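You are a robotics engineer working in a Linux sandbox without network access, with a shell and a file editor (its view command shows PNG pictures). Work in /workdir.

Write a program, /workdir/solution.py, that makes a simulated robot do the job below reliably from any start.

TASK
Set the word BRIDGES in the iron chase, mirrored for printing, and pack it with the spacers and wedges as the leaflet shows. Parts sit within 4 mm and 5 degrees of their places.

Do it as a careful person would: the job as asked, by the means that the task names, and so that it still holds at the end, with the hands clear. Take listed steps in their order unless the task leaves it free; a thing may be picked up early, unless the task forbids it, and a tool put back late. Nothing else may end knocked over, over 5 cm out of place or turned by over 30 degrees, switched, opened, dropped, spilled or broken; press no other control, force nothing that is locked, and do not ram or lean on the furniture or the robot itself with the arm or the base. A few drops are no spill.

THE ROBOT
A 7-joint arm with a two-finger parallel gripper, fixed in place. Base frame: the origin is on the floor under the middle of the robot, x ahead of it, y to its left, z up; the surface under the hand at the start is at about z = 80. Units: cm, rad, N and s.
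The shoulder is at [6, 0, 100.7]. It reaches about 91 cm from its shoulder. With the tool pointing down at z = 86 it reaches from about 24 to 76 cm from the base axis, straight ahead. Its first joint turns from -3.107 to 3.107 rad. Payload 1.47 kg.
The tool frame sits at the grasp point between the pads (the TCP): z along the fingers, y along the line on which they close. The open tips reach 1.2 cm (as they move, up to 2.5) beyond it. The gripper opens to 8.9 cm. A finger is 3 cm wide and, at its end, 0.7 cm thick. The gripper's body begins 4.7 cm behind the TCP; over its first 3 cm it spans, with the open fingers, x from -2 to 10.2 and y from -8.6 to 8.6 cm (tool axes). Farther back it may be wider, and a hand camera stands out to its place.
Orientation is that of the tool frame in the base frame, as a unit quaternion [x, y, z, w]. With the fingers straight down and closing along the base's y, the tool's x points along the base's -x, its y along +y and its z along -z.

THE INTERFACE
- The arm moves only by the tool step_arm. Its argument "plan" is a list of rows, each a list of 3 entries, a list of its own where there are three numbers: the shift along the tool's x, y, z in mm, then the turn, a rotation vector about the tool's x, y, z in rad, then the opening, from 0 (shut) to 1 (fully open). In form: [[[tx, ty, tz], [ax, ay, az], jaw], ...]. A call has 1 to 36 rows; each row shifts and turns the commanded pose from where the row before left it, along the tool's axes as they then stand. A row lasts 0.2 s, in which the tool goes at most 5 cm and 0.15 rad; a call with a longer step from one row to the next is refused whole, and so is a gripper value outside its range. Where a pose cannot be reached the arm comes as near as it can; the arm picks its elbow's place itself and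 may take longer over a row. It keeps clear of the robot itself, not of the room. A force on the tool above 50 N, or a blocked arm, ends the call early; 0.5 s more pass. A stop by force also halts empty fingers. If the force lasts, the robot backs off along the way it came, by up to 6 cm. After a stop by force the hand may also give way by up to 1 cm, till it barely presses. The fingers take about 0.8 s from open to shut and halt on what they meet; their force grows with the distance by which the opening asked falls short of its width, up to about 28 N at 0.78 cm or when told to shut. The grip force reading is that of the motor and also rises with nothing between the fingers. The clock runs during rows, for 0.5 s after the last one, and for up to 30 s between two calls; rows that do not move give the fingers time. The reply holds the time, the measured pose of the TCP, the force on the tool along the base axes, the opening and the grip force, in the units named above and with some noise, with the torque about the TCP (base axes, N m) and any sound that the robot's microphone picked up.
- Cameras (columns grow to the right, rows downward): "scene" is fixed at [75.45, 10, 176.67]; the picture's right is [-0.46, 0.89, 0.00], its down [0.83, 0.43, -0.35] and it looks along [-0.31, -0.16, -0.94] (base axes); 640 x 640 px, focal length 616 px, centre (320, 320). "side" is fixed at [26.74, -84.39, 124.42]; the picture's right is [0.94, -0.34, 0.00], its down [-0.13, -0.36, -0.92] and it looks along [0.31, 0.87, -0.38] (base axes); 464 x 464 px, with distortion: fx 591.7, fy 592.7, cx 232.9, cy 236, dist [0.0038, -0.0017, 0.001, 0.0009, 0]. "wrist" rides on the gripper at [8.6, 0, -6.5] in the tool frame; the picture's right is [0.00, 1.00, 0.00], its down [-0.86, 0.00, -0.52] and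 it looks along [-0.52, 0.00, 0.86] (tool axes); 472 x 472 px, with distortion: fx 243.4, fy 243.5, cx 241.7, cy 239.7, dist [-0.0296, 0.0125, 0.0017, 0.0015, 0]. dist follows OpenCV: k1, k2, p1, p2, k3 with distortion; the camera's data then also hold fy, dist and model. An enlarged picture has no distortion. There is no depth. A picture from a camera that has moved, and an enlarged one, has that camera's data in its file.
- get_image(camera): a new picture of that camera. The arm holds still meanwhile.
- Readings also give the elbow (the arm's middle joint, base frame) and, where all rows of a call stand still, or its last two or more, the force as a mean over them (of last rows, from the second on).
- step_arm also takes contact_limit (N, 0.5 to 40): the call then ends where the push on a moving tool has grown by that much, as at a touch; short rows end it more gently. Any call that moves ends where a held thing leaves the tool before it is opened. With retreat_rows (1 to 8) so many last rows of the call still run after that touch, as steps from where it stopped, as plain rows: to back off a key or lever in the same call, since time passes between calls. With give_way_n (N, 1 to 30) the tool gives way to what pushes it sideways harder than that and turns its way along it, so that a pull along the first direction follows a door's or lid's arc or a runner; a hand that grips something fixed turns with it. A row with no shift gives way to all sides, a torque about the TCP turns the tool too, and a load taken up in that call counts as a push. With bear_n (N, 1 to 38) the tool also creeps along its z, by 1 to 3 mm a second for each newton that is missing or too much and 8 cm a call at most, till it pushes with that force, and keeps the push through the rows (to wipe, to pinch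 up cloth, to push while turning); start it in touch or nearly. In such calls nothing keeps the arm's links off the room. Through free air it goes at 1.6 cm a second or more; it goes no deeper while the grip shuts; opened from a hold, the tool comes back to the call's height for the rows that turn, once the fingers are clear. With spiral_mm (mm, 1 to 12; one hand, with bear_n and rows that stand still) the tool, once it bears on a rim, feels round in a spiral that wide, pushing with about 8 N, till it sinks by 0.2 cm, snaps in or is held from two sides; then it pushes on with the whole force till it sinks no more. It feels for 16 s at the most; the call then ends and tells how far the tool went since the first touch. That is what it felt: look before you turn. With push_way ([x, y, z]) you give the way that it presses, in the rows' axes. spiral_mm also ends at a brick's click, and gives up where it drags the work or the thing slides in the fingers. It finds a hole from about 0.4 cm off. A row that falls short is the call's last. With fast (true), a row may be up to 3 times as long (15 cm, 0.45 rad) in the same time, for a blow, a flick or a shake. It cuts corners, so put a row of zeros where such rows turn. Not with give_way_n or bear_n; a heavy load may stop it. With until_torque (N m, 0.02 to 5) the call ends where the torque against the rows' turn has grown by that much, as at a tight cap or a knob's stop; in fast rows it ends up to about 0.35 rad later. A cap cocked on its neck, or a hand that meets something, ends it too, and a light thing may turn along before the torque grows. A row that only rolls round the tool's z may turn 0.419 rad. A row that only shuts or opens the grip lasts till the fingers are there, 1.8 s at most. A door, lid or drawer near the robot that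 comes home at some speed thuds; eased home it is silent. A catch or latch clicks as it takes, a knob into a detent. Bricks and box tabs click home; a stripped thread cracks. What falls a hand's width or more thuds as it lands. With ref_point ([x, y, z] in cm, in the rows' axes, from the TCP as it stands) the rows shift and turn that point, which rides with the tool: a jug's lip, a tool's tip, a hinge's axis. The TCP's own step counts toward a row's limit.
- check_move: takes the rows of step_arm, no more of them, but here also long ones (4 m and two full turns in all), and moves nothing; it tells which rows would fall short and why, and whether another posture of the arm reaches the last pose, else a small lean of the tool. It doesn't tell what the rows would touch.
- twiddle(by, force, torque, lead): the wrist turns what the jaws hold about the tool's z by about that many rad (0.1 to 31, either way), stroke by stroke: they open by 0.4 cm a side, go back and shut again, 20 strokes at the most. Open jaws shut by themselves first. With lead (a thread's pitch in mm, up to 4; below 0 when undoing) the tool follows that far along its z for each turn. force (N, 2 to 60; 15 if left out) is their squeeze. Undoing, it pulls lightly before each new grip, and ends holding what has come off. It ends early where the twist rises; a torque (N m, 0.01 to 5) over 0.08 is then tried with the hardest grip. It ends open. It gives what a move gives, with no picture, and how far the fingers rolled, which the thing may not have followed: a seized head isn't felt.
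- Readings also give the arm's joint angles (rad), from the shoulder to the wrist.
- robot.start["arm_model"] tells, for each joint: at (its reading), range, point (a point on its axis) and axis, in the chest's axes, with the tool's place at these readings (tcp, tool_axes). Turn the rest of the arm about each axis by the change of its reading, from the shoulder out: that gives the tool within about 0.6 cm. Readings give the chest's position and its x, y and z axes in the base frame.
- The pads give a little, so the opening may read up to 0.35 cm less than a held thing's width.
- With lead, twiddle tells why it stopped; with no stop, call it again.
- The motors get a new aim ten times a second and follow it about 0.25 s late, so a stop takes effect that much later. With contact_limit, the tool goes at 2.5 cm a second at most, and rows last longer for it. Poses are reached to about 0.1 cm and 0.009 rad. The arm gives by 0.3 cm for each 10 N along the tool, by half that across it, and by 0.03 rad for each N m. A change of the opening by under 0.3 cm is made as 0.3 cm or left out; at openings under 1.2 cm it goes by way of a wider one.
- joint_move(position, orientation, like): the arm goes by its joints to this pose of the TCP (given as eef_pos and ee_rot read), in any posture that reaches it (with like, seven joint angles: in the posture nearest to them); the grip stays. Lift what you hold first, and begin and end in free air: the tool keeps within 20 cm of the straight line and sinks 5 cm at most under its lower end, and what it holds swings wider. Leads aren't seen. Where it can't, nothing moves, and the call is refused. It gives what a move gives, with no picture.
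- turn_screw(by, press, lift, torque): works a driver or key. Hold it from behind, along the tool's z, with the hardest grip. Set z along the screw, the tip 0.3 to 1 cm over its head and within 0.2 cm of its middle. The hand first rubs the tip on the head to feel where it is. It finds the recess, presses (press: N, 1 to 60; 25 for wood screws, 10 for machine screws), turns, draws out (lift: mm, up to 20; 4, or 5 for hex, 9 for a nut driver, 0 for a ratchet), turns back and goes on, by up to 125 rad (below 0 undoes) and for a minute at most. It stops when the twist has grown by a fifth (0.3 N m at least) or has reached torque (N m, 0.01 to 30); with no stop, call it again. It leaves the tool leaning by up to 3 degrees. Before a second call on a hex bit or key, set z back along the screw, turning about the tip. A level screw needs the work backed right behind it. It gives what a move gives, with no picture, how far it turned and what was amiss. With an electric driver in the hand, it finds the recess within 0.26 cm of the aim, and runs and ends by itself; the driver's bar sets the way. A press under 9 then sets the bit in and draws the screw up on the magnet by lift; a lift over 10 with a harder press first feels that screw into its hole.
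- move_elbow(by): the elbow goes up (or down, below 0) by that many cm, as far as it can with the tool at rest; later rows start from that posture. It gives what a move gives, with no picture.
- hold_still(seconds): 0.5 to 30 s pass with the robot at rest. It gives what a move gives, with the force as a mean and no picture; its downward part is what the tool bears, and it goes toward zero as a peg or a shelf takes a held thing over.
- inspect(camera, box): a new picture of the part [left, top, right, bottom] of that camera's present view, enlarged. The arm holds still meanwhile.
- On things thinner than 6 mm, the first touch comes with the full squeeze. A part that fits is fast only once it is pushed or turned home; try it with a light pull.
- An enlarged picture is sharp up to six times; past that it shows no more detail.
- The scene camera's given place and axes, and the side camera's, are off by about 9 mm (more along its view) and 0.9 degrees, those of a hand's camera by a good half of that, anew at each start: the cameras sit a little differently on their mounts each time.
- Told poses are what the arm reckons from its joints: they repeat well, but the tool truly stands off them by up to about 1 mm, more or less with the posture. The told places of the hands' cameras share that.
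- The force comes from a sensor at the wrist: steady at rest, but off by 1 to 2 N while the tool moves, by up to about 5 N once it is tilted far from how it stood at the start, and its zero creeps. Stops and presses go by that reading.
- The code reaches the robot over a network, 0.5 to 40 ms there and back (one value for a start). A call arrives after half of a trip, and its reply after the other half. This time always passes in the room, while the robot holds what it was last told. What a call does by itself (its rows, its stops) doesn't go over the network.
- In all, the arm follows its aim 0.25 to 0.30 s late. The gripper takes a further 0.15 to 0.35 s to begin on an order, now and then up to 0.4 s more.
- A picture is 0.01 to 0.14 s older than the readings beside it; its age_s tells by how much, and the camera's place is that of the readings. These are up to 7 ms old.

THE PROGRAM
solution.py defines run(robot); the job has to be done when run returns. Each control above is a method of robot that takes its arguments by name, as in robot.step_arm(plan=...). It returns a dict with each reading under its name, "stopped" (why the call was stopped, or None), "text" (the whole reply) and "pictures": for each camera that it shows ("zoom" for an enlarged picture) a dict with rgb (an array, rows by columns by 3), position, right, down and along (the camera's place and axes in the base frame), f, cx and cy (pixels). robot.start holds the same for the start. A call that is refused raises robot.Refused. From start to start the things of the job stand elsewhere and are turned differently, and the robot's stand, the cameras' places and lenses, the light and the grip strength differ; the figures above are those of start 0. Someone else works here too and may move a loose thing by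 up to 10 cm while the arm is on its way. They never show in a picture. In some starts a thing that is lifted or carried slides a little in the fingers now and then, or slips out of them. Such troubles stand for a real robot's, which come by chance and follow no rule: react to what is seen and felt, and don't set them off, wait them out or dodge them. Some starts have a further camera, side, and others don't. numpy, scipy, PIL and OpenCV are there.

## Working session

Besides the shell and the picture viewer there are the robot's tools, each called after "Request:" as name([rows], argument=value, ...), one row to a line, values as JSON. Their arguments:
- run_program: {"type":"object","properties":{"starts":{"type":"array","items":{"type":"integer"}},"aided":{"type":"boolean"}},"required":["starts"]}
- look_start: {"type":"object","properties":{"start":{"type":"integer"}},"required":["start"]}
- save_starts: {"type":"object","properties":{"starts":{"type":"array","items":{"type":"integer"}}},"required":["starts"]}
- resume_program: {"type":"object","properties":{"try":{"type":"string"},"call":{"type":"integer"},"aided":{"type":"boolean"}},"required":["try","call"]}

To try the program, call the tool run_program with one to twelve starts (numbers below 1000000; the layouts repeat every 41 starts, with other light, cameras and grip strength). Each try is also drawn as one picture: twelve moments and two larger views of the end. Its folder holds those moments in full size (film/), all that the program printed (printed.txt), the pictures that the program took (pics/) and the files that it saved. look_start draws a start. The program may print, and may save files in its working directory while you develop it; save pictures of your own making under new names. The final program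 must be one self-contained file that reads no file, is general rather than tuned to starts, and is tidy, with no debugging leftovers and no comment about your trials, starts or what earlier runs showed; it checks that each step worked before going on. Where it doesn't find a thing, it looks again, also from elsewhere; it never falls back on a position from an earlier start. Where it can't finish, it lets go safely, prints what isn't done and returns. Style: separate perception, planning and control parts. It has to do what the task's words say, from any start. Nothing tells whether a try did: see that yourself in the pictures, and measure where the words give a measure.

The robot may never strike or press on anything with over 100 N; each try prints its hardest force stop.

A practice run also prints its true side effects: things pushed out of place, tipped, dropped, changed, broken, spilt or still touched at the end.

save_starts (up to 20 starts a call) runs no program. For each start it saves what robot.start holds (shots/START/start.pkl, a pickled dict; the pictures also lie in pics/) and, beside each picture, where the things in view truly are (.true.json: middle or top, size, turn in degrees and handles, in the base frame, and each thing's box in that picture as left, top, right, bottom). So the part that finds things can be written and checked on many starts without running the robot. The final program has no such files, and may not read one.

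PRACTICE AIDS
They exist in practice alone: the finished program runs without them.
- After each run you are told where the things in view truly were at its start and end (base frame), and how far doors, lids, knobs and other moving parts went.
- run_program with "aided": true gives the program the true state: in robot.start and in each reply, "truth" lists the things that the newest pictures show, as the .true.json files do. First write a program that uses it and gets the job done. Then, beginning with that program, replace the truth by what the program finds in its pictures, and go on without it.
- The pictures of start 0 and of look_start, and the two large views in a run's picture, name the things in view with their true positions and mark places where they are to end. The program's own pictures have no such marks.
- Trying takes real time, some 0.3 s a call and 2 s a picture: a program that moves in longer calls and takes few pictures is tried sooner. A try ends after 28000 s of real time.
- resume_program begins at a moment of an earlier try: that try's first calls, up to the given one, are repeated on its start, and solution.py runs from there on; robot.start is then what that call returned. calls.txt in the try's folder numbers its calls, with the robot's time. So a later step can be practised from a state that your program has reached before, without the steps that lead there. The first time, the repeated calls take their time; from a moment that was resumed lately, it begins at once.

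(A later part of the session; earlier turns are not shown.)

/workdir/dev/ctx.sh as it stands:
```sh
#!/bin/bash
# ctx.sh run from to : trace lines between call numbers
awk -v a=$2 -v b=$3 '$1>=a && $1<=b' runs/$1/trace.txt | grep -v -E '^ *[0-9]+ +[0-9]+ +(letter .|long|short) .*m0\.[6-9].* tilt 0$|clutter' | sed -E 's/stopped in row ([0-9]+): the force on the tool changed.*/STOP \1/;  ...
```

```bash
cd /workdir && grep -n -E 'FORME|SETBACK|CHAOS' runs/015_start1/trace.txt | sed -E 's/ +/ /g; s/far spacer.*\| S / S /' | tail -22 | cut -c1-150; dev/ctx.sh 015_start1 975 1030 170
```

```text
101: 261 287 SETBACK the letter B slipped out
136: 328 364 FORME far spacer -0.02,0.04 | B -0.08,0.03
156: 369 427 FORME far spacer -0.03,0.05 | B 0.03,0.02 m0.64 | R -0.00,0.02
175: 406 477 FORME far spacer -0.01,0.04 | B 0.02,0.02 | R 0.03,0.01 | I 0.02,-0.10
194: 443 530 FORME far spacer -0.01,0.04 | B 0.03,0.01 | R 0.02,-0.00 | I 0.04,-0.08 | D 0.03,0.03
213: 480 585 FORME far spacer 0.01,0.03 | B 0.01,0.02 | R 0.02,-0.00 | I 0.04,-0.07 | D 0.08,0.03 | G 0.02,0.04
248: 542 680 FORME far spacer -0.00,0.03 | B 0.03,0.01 m0.64 | R 0.03,-0.00 | I 0.04,-0.07 | D 0.08,0.03 | G 0.07,0.02 | E 0.03,0.02
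282: 602 768 FORME  S 0.05,0.03
298: 632 814 FORME  S 0.09,0.02 | short spacer 0.11,-1.20 NOT
330: 684 888 FORME  S 0.09,0.03 | short spacer 0.02,-1.15 NOT
347: 701 915 CHAOS drop short wedge [43.08 15.1 90.27 -1.3 -0. 0. ]
348: 704 918 SETBACK the short wedge slipped out
366: 738 944 FORME  S 0.12,0.04 | short spacer 0.06,-1.14 NOT
381: 753 966 SETBACK the short wedge slipped out
399: 787 992 FORME  S 0.09,0.03 | short spacer 0.04,-1.15 NOT
449: 861 1097 FORME  S 0.09,0.03 | short spacer 0.07,-1.21 NOT
466: 891 1138 FORME  S 0.11,0.00 | short spacer 0.13,-1.13 NOT
481: 908 1164 CHAOS drop short spacer [43.09 35.16 88.98 -0.52 -0.52 -0.91]
482: 911 1167 SETBACK the short spacer slipped out
528: 991 1265 FORME  S 0.09,-0.01 | short spacer 0.08,-1.16 NOT
560:1043 1340 FORME  S 0.10,-0.01 | short spacer 0.07,-1.19 NOT
593:1098 1422 FORME  S 0.10,-0.02 | short spacer 0.13,-1.11 NOT
 975 1245 gap 4.0 open 5.2 stance [40.87 36.6 88.03 -0.52 0. -0. ] q [ 0.1 0.3 0.7 2. -0.2 0.9 1.5]
 975 1245 set_in short spacer
 978 1248 held [ 0.01 -0. 0.08] [0. 0. 0.] short spacer [51.81 14.19 85.7 ] yaw 0 tilt 0 m0.70/7 true-off [ 0.01 -0.01 0.2 ] yaw -180.0 tilt 179
 978 1248 chase True [ 0.03 -0.03] -0.0 m0.85
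 980 1252 > 10r lim 2.5 at [51.88, 15.35, 86.03] F [-0.5, -1.5, -0.6] gap 4.0 
 981 1255 > 13r lim 1.3 at [51.9, 14.64, 86.04] F [-0.3, -1.0, -0.5] gap 4.0 
 982 1257 > 18r lim 2 at [51.91, 14.63, 85.68] F [-0.1, -1.1, 0.1] gap 4.0 STOP 8
 985 1260 snug short spacer short spacer
 985 1260 check_forme
 991 1265 chase True [-0.04 0.01] 0.0 m0.83
 991 1265 FORME far spacer 0.02,0.02 | B 0.02,0.02 | R 0.03,-0.00 | I 0.04,-0.07 | D 0.08,0.02 | G 0.08,0.02 | E 0.09,0.02 | S 0.09,-0.01 | short spacer 0.08,-1.16 NOT
 991 1265 advance short spacer short spacer
 991 1265 examine short spacer
 997 1272 short spacer [51.92 13.5 82.73] yaw -0 tilt 0 m0.85/10 true-off [0.02 0. 0.03] yaw -180.0 tilt 180 2 views
 997 1272 snug short spacer short spacer
 997 1272 pick short spacer
 997 1272 False
 997 1272 set_aside short spacer short spacer
 997 1272 pick short spacer
 997 1272 False
 997 1272 pick short spacer
1003 1284 > 13r lim 4 at [48.74, 13.55, 85.48] F [0.9, -1.1, -0.3] gap 2.48 
1005 1287 gap 1.28 open 2.5 stance [48.79 13.55 88.49 -0.01 0. -1.05] q [-0.4 -0.2 0.8 2.7 -2.5 0.4 2.9]
1005 1287 put_down
1006 1287 held [-0.01 0. -0. ] [ 0. -0.1 0. ] short spacer [51.96 13.57 85.78] yaw -0 tilt 0 m0.57/3 true-off [-0.04 0.07 0.08] yaw 179.0 tilt 180
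1009 1292 > 9r lim 4 at [43.26, 35.11, 85.75] F [0.4, -1.4, -0.2] gap 1.28 
1010 1296 > 19r lim 2 at [43.23, 35.12, 85.08] F [0.9, -1.1, 0.1] gap 1.28 STOP 14
1013 1299 advance short spacer short spacer
1013 1299 examine short spacer
1019 1305 short spacer [46.02 33.53 82.33] yaw -30 tilt 0 m0.86/9 true-off [0.02 0.03 0.03] yaw 150.0 tilt 180 2 views
1019 1305 pick short spacer
1025 1316 > 13r lim 4 at [46.54, 34.46, 85.07] F [0.1, -0.9, -0.3] gap 5.2 
1027 1319 gap 4.0 open 5.2 stance [46.56 34.47 88.03 1.04 0. 0. ] q [-0.4 1. 1.5 1.8 -1. 1.4 0.3]
1027 1319 set_in short spacer
1030 1322 held [-0. -0. -0.11] [ 0. -0.4 0. ] short spacer [51.83 14.19 85.99] yaw -0 tilt 0 m0.59/5 true-off [-0.07 -0.01 0.19] yaw -180.0 tilt 180
1030 1322 chase True [0.03 0.02] 0.1 m0.77
```

```bash
cd /workdir && wc -l src/*.py && cat src/head.py src/geometry.py src/hand.py src/parts.py
```

```text
    82 src/arm.py
   372 src/control.py
   481 src/detect.py
   160 src/geometry.py
    46 src/hand.py
    12 src/head.py
   110 src/job.py
   231 src/parts.py
   409 src/planning.py
   185 src/vision.py
  2088 total
"""Sets the word BRIDGES in the chase and packs it with the spacers and wedges.

The parts of this file: geometry, models of the things, perception, planning, control, the job.
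Lengths are in cm and angles in rad.  A pose is a 4 x 4 matrix in the robot's base frame.
"""
import itertools
from dataclasses import dataclass, field, replace

import cv2
import numpy as np
from scipy import ndimage
from scipy.spatial.transform import Rotation
from head import *
# ======================================================================================
# Geometry
# ======================================================================================

X, Y, Z = np.eye(3)


def unit(v):
    v = np.asarray(v, float)
    return v / (np.linalg.norm(v, axis=-1, keepdims=True) + 1e-12)


def wrap(angle):
    return (angle + np.pi) % (2 * np.pi) - np.pi


def spin(rotvec):
    return Rotation.from_rotvec(rotvec).as_matrix()


def rotvec_of(matrix):
    return Rotation.from_matrix(matrix).as_rotvec()


def swing(a, b):
    """The smallest rotation that turns the unit vector a into b."""
    axis = np.cross(a, b)
    return spin(unit(axis) * np.arctan2(np.linalg.norm(axis), a @ b))


def make_pose(position=(0, 0, 0), rotation=np.eye(3)):
    position, rotation = np.asarray(position, float), np.asarray(rotation, float)
    pose = np.zeros(np.broadcast_shapes(position.shape[:-1], rotation.shape[:-2]) + (4, 4))
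    pose[..., :3, :3], pose[..., :3, 3], pose[..., 3, 3] = rotation, position, 1
    return pose


def inverse(pose):
    return np.linalg.inv(pose)


def carry(pose, points):
    """Points given in the frame of a pose, in the frame that the pose is given in."""
    return np.asarray(points, float) @ pose[:3, :3].T + pose[:3, 3]


def shifted(pose, shift):
    return make_pose(pose[:3, 3] + shift, pose[:3, :3])


def turned_about(pose, point, rotvec):
    rotation = spin(rotvec)
    return make_pose(point - rotation @ point, rotation) @ pose


def yaw_of(pose):
    return np.arctan2(pose[1, 0], pose[0, 0])


def tilt_of(pose):
    return np.arccos(np.clip(pose[2, 2], -1, 1))


def pointing(heading, lean=(0, 0)):
    """Tool axes: fingers down, camera side towards the heading, then leaning by a level rotation vector."""
    c, s = np.cos(heading), np.sin(heading)
    return spin([*lean, 0]) @ np.array([[c, s, 0], [s, -c, 0], [0, 0, -1]])


def stance_of(tool, near=None):
    """A tool pose as (x, y, z, heading, lean x, lean y), its heading within half a turn of near."""
    lean = swing(-Z, tool[:3, 2])
    side = lean.T @ tool[:3, 0]
    near = np.arctan2(tool[1, 3], tool[0, 3]) if near is None else near
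    return np.r_[tool[:3, 3], near + wrap(np.arctan2(side[1], side[0]) - near), rotvec_of(lean)[:2]]


def pose_of(stance):
    return make_pose(stance[:3], pointing(stance[3], stance[4:]))


def between(a, b, step, turn):
    """Evenly spaced stances after a, up to b."""
    count = int(np.ceil(max(np.linalg.norm((b - a)[:3]) / step,
                            (abs(b[3] - a[3]) + np.linalg.norm((b - a)[4:])) / turn, 1)))
    return [a + (b - a) * (i + 1) / count for i in range(count)]


class Boxes:
    """A set of oriented boxes."""

    def __init__(self, centres=(), axes=(), halves=()):
        self.centres, self.axes = np.reshape(centres, (-1, 3)), np.reshape(axes, (-1, 3, 3))
        self.halves = np.reshape(halves, (-1, 3))

    @classmethod
    def spanning(cls, *spans):
        """Axis-parallel boxes, each given as (x0, x1, y0, y1, z0, z1)."""
        spans = np.reshape(spans, (-1, 3, 2))
        return cls(spans.mean(2), np.tile(np.eye(3), (len(spans), 1, 1)), np.ptp(spans, axis=2) / 2)

    def __len__(self):
        return len(self.centres)

    def __add__(self, other):
        return Boxes(np.r_[self.centres, other.centres], np.r_[self.axes, other.axes], np.r_[self.halves, other.halves])

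    def __getitem__(self, which):
        return Boxes(self.centres[which], self.axes[which], self.halves[which])

    def grown(self, margin):
        return Boxes(self.centres, self.axes, self.halves + margin)

    def placed(self, poses):
        """The set at one pose, or a copy of it at each of several poses."""
        poses = np.reshape(poses, (-1, 1, 4, 4))
        centres = (poses[..., :3, :3] @ self.centres[..., None])[..., 0] + poses[..., :3, 3]
        return Boxes(centres, poses[..., :3, :3] @ self.axes, np.tile(self.halves, (len(poses), 1)))

    def corners(self):
        signs = np.array(list(itertools.product((-1, 1), repeat=3)))
        return self.centres[:, None] + (signs * self.halves[:, None]) @ self.axes.transpose(0, 2, 1)

    def tops(self):
        return self.centres[:, 2] + (np.abs(self.axes[:, 2]) * self.halves).sum(1)

    def lowest(self):
        return (2 * self.centres[:, 2] - self.tops()).min()

    def distances(self, points):
        """Distance of each point (rows) from each box (columns), below zero inside."""
        out = np.abs(np.einsum('pbi,bij->pbj', points[:, None] - self.centres, self.axes)) - self.halves
        return np.linalg.norm(np.maximum(out, 0), axis=2) + np.minimum(out.max(2), 0)

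    def gaps(self, other, most):
        """For each box, its clearance from the other set (separating axes), counted up to most."""
        result = np.full(len(self), float(most))
        i, j = np.nonzero(other.distances(self.centres) - np.linalg.norm(self.halves, axis=1)[:, None] < most)
        a, b = self.axes[i].transpose(0, 2, 1), other.axes[j].transpose(0, 2, 1)
        normals = np.concatenate([a, b, unit(np.cross(a[:, :, None], b[:, None]).reshape(-1, 9, 3) + 1e-7)], 1)
        apart = (np.abs(normals @ (self.centres[i] - other.centres[j])[..., None])
                 - np.abs(normals @ self.axes[i]) @ self.halves[i][..., None]
                 - np.abs(normals @ other.axes[j]) @ other.halves[j][..., None])
        np.minimum.at(result, i, apart.max(axis=(1, 2), initial=-np.inf))
        return result

    def clearances(self, poses, other, most):
        """The set's clearance from the other set at each of several poses."""
        return self.placed(poses).gaps(other, most).reshape(-1, len(self)).min(1, initial=most)

    def hide(self, eye, points, slack=0.08):
        """Which points have a box between them and the eye."""
        rays = eye - points
        origin = np.einsum('pbi,bij->pbj', points[:, None] - self.centres, self.axes)
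        way = np.einsum('pi,bij->pbj', unit(rays), self.axes) + 1e-9
        a, b = (-self.halves - origin) / way, (self.halves - origin) / way
        enter = np.maximum(np.minimum(a, b).max(2), 0)
        leave = np.minimum(np.maximum(a, b).min(2), np.linalg.norm(rays, axis=1)[:, None])
        return (leave - enter > slack).any(1)
from geometry import *
# ======================================================================================
# Models of the hand and the things
# ======================================================================================

WIDEST_GAP = 8.89
FINGER_HALF_WIDTH = 1.5


def tip_reach(gap):
    """How far the fingertips stand beyond the TCP; they swing on links 5.5 cm long."""
    return np.sqrt(5.5 ** 2 - (3.5465 - (WIDEST_GAP - gap) / 2) ** 2) - 3.0


def finger_boxes(gap):
    tip, pad = tip_reach(gap), gap / 2
    steps = [(FINGER_HALF_WIDTH, 0.82, 0, 0.75), (FINGER_HALF_WIDTH, 1.45, 0.75, 3.2), (1.7, 2.6, 3.2, 4.8)]
    return Boxes.spanning(*[(-half, half, side * pad, side * (pad + thick), tip - start, tip - end)
                            for half, thick, start, end in steps for side in (-1, 1)])


def palm_boxes(gap):
    """The finger links and the gripper's body."""
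    return Boxes.spanning((-1.9, 1.9, -gap / 2 - 4.2, gap / 2 + 4.2, -9.5, tip_reach(gap) - 4.8),
                          (-3.8, 3.8, -5.3, 5.3, -15, -5.7))


def wrist_boxes():
    """The connector, the camera, its bracket and the wrist."""
    return Boxes.spanning((-6.8, -3.8, -1.8, 1.8, -12.5, -7.8), (6.8, 10.3, -1.8, 1.8, -8.7, -4.7),
                          (3.8, 9.5, -1.8, 1.8, -13, -7), (-5, 5, -5, 5, -29, -15))


def hand_boxes(gap):
    return finger_boxes(gap) + palm_boxes(gap) + wrist_boxes()


def hold_at(tip, closing, fingers, gap):
    """The tool pose that has the middle of the fingertips at tip."""
    return make_pose(tip - fingers * tip_reach(gap), np.array([np.cross(closing, fingers), closing, fingers]).T)


def way_out(tools):
    """The steepest way up that keeps the pads in their planes."""
    closing = tools[..., :3, 1]
    return unit(Z - closing * closing[..., 2:])
from hand import *
WOOD, BARE, INK, RED, BRASS, STEEL, GREEN = range(7)


@dataclass
class Marks:
    """Sample points on a thing.  An edge mark has a direction, a face mark a colour."""
    points: np.ndarray
    ways: np.ndarray
    normals: np.ndarray     # two for each mark; it shows where either is turned to the eye
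    colours: np.ndarray     # -1 on edges
    weights: np.ndarray

    def __add__(self, other):
        return Marks(*[np.concatenate(pair) for pair in zip(vars(self).values(), vars(other).values())])

    def __getitem__(self, which):
        return Marks(*[column[which] for column in vars(self).values()])

    def placed(self, pose):
        turn = pose[:3, :3].T
        return Marks(carry(pose, self.points), self.ways @ turn, self.normals @ turn, self.colours, self.weights)


def joined(pieces):
    return sum(pieces[1:], pieces[0])


def edge_marks(a, b, normals, spacing=0.14, weight=1.0):
    """Marks along a straight edge, short of its corners."""
    a, b = np.array(a, float), np.array(b, float)
    length = np.linalg.norm(b - a)
    count = int(np.clip(length / spacing, 1, 44))
    along = 0.5 + (1 - min(0.24 / length, 0.5)) * ((np.arange(count) + 0.5) / count - 0.5)
    return Marks(a + along[:, None] * (b - a), np.tile(unit(b - a), (count, 1)),
                 np.broadcast_to(np.array(normals, float), (count, 2, 3)), np.full(count, -1),
                 np.full(count, weight * np.sqrt(length / count * spacing)))


def face_marks(points, normal, colours, weight):
    count = len(points)
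    return Marks(np.array(points, float), np.zeros((count, 3)), np.broadcast_to(np.array(normal, float), (count, 2, 3)),
                 np.broadcast_to(colours, count), np.full(count, weight / count))


def grid(xs, ys, zs):
    return np.array(list(itertools.product(np.atleast_1d(xs), np.atleast_1d(ys), np.atleast_1d(zs))), float)


def block_marks(span, colour, skip=()):
    """Edges and faces of an axis-parallel block, without the faces whose normals are in skip."""
    span = np.reshape(span, (3, 2)).astype(float)
    pieces = []
    for (i, j), (si, sj) in itertools.product(((0, 1), (0, 2), (1, 2)), itertools.product((0, 1), repeat=2)):
        ends = span.T.copy()
        ends[:, i], ends[:, j] = span[i, si], span[j, sj]
        pieces.append(edge_marks(*ends, [np.eye(3)[i] * (2 * si - 1), np.eye(3)[j] * (2 * sj - 1)]))
    for i, side in itertools.product(range(3), (0, 1)):
        normal = np.eye(3)[i] * (2 * side - 1)
        if not any(normal @ other > 0.5 for other in skip):
            axes = [np.linspace(lo + 0.3, hi - 0.3, int(np.clip((hi - lo) / 0.6, 2, 14))) for lo, hi in span]
            axes[i] = span[i, side]
            pieces.append(face_marks(grid(*axes), normal, colour, 0.5 * np.delete(np.ptp(span, axis=1), i).sum()))
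    return joined(pieces)


def border_marks(half_x, half_y, z, facing):
    """A level rectangle's edges; facing gives, from a side's outward normal, the normal that makes it show."""
    corners = [np.array([sx * half_x, sy * half_y, z]) for sx, sy in ((1, -1), (1, 1), (-1, 1), (-1, -1))]
    return joined([edge_marks(a, b, facing(unit(np.cross(b - a, Z))))
                   for a, b in zip(corners, corners[1:] + corners[:1])])


@dataclass(eq=False)
class Shape:
    """A rigid thing in its own frame: z up from the middle of its foot, x along it or across a letter."""
    name: str
    kind: str
    size: tuple
    boxes: Boxes        # what the hand has to keep clear of
    solid: Boxes        # what blocks the view
    marks: Marks
    handle: tuple = ()          # the span of the block that the fingers may pinch
    symmetric: bool = True      # the same after half a turn about z

    @property
    def radius(self):
        return np.hypot(*self.size[:2]) / 2

    def centre(self, pose):
        return carry(pose, Z * self.size[2] / 2)


# The mirrored glyphs as strokes with rounded corners, and the widths of their blocks.
GLYPHS = {
    'B': (2.6, [[(.87, -1.8), (.87, 1.8)], [(1.14, 1.53), (-.77, 1.53), (-.77, .09), (1.14, .09)],
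                [(1.14, .09), (-.87, .09), (-.87, -1.53), (1.14, -1.53)]]),
    'R': (2.7, [[(.92, -1.8), (.92, 1.8)], [(1.19, 1.53), (-.82, 1.53), (-.82, -.09), (1.19, -.09)],
                [(.07, 0), (-.95, -1.66)]]),
    'I': (1.3, [[(0, -1.8), (0, 1.8)]]),
    'D': (2.8, [[(.97, -1.8), (.97, 1.8)], [(1.24, 1.53), (-.97, 1.53), (-.97, -1.53), (1.24, -1.53)]]),
    'G': (2.9, [[(-1.09, .92), (-.8, 1.53), (1.02, 1.53), (1.02, -1.53), (-1.02, -1.53), (-1.02, .11)],
                [(-1.29, -.15), (.16, -.15)]]),
    'E': (2.2, [[(.68, -1.8), (.68, 1.8)], [(.95, 1.53), (-.95, 1.53)], [(.95, .06), (-.68, .06)],
                [(.95, -1.53), (-.95, -1.53)]]),
    'S': (2.4, [[(-.84, .92), (-.55, 1.53), (.77, 1.53), (.77, 0), (-.77, 0), (-.77, -1.53), (.55, -1.53),
                 (.84, -.92)]])}
LETTER_LENGTH, LETTER_HEIGHT, LETTER_SHOULDER = 4.0, 2.3, 2.0


def glyph_mask(strokes):
    """A glyph drawn at 100 pixels a cm about the middle of a 500 pixel square; rows go along y."""
    mask = np.zeros((500, 500), np.uint8)
    for stroke in map(np.array, strokes):
        line = [stroke[0]]
        for a, b, c in zip(stroke, stroke[1:], stroke[2:]):
            p, q = (b + (end - b) * min(0.5, 0.65 / np.linalg.norm(end - b)) for end in (a, c))
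            line += [(1 - t) ** 2 * p + 2 * t * (1 - t) * b + t * t * q for t in np.linspace(0.01, 0.99, 9)]
        line = np.array(line + [stroke[-1]])
        ways = unit(np.diff(line, axis=0))
        across = unit(np.r_[ways[:1], ways[:-1] + ways[1:], ways[-1:]])[:, ::-1] * [0.265, -0.265]
        outline = np.r_[line + across, (line - across)[::-1]]
        cv2.fillPoly(mask, [np.round((outline * 100 + 250) * 16).astype(np.int32)], 1, shift=4)
    return mask


def letter_shape(letter):
    width, strokes = GLYPHS[letter]
    mask = glyph_mask(strokes)
    body = (-width / 2, width / 2, -LETTER_LENGTH / 2, LETTER_LENGTH / 2, 0, LETTER_SHOULDER)
    pieces = [block_marks(body, WOOD, skip=[Z])]
    for contour in cv2.findContours(mask, cv2.RETR_LIST, cv2.CHAIN_APPROX_NONE)[0]:
        line = np.c_[(contour[:, 0] - 250) / 100, np.full(len(contour), LETTER_HEIGHT)]
        ahead, behind = unit(np.roll(line, -8, 0) - line), unit(line - np.roll(line, 8, 0))
        keep = np.flatnonzero((ahead * behind).sum(1) > 0.85)[::13]
        pieces.append(Marks(line[keep], unit(ahead + behind)[keep], np.tile(Z, (len(keep), 2, 1)),
                            np.full(len(keep), -1), np.full(len(keep), 0.14)))
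    points = grid(np.arange(0.1 - width / 2, width / 2, 0.2), np.arange(-1.9, 2, 0.2), LETTER_HEIGHT)
    depth = ndimage.distance_transform_edt(mask) - ndimage.distance_transform_edt(1 - mask)
    depth = depth[tuple(np.round(points[:, 1::-1] * 100 + 250).astype(int).T)] / 100
    pieces += [face_marks(points[depth > 0.14], Z, INK, 8), face_marks(points[depth < -0.14], Z, BARE, 8)]
    return Shape(f'letter {letter}', 'letter', (width, LETTER_LENGTH, LETTER_HEIGHT),
                 Boxes.spanning(body, (0.15 - width / 2, width / 2 - 0.15, -1.8, 1.8, 1, LETTER_HEIGHT)),
                 Boxes.spanning(body), joined(pieces), body, symmetric=letter in 'IS')


def spacer_shape(name, length):
    body = (-length / 2, length / 2, -0.65, 0.65, 0, 1.6)
    boxes = Boxes.spanning(body)
    return Shape(name, 'spacer', (length, 1.3, 1.6), boxes, boxes, block_marks(body, RED), body)


def wedge_shape(name, length):
    """A steel bar that narrows towards its foot, with a brass knob on a neck."""
    bar, foot = (-length / 2, length / 2, -0.75, 0.75, 0.9, 1.4), (-length / 2, length / 2, -0.57, 0.57, 0, 0.9)
    neck, knob = (-0.55, 0.55, -0.38, 0.38, 1.4, 2.25), (-1.3, 1.3, -0.6, 0.6, 2.25, 3.87)
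    rounded_knob = (-1.24, 1.24, -0.54, 0.54, 2.31, 3.81)
    bar_marks, foot_marks = block_marks(bar, STEEL, skip=[X, -X, Y, -Y]), block_marks(foot, STEEL, skip=[X, -X, Y, -Y, Z])
    knob_marks = block_marks(rounded_knob, BRASS)
    knob_marks.weights *= np.where(knob_marks.colours < 0, 0.6, 2)
    marks = bar_marks[bar_marks.points[:, 2] > 1.35] + foot_marks[foot_marks.points[:, 2] < 0.05] + knob_marks
    return Shape(name, 'wedge', (length, 1.5, 3.87), Boxes.spanning(bar, foot, neck, knob),
                 Boxes.spanning(bar, foot, neck, rounded_knob), marks, knob)


CHASE_SIZE, CHASE_ROOM, CHASE_FLOOR = (22.4, 10.7, 1.3), (20.06, 8.28), 0.37


def chase_shape():
    (long, wide, high), (room_long, room_wide) = np.array(CHASE_SIZE) / [2, 2, 1], np.array(CHASE_ROOM) / 2
    boxes = Boxes.spanning((-long, long, -wide, wide, 0, CHASE_FLOOR),
                           *[(-long, long, s * room_wide, s * wide, 0, high) for s in (-1, 1)],
                           *[(s * room_long, s * long, -wide, wide, 0, high) for s in (-1, 1)])
    marks = (border_marks(room_long + 0.03, room_wide + 0.03, high - 0.02, lambda out: out)
             + border_marks(room_long, room_wide, 0.44, lambda out: -out)
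             + border_marks(long, wide, high - 0.07, lambda out: -out)
             + face_marks(grid(np.linspace(-9, 9, 10), [-3, 0, 3], CHASE_FLOOR), Z, STEEL, 15)
             + face_marks(grid([-12.5, 12.5], np.linspace(-5, 5, 6), 0), Z, GREEN, 15))
    return Shape('chase', 'chase', CHASE_SIZE, boxes, boxes, marks)


def board_shape():
    body = Boxes.spanning((-34, 34, -9.5, 9.5, 0, 1.5))
    cover = face_marks(grid([-32, -26, -20, -14, 14, 20, 26, 32], [-8, -3, 3, 8], 1.5), Z, GREEN, 60)
    return Shape('board', 'board', (68, 19, 1.5), body, body, border_marks(33.8, 9.3, 1.5, lambda out: Z) + cover)


def leaflet_shape():
    """A sheet that slopes back along y from the middle of its lower edge, and the stand behind it."""
    slope = make_pose(0.5 * Z, spin(X * np.radians(60)))
    margins = face_marks(np.r_[grid([-20.5, 20.5], np.arange(-14, 15, 2), 0), grid(np.arange(-18, 19, 3), -14.5, 0)], Z, STEEL, 30)
    sheet = (border_marks(21, 15.05, 0, lambda out: Z) + margins).placed(slope @ make_pose(15.05 * Y))
    solid = Boxes.spanning((-21, 21, 0, 30.1, -0.6, 0)).placed(slope)
    stand = Boxes.spanning((-21.3, 21.3, -0.3, 30.4, -1, 0.1)).placed(slope) + Boxes.spanning(
        (-21.3, 21.3, -0.5, 19.6, 0, 1.2), (-21.3, 21.3, 7, 19.6, 0, 12), (-21.3, 21.3, 13, 19.6, 0, 22))
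    return Shape('leaflet', 'leaflet', (42, 19.3, 26.5), stand, solid, sheet, symmetric=False)


LETTERS = [letter_shape(letter) for letter in 'BRIDGES']
LONG_SPACER, SHORT_SPACER = spacer_shape('long spacer', 19.9), spacer_shape('short spacer', 4.0)
LONG_WEDGE, SHORT_WEDGE = wedge_shape('long wedge', 14.0), wedge_shape('short wedge', 3.8)
PARTS = [*LETTERS, LONG_SPACER, LONG_SPACER, SHORT_SPACER, LONG_WEDGE, SHORT_WEDGE]
CHASE, BOARD, LEAFLET = chase_shape(), board_shape(), leaflet_shape()


@dataclass(eq=False)
class Thing:
    """A shape at a pose, with how well the pictures bore that out."""
    shape: Shape
    pose: np.ndarray
    match: float = 1.0
    evidence: float = 0.0

    def adopt(self, other):
        vars(self).update(vars(other))

    def turned(self):
        """The thing after half a turn about its own z."""
        return Thing(self.shape, self.pose @ make_pose(rotation=spin(Z * np.pi)))

    @property
    def centre(self):
        return self.shape.centre(self.pose)

    @property
    def boxes(self):
        return self.shape.boxes.placed(self.pose)

    @property
    def solid(self):
        return self.shape.solid.placed(self.pose)
```

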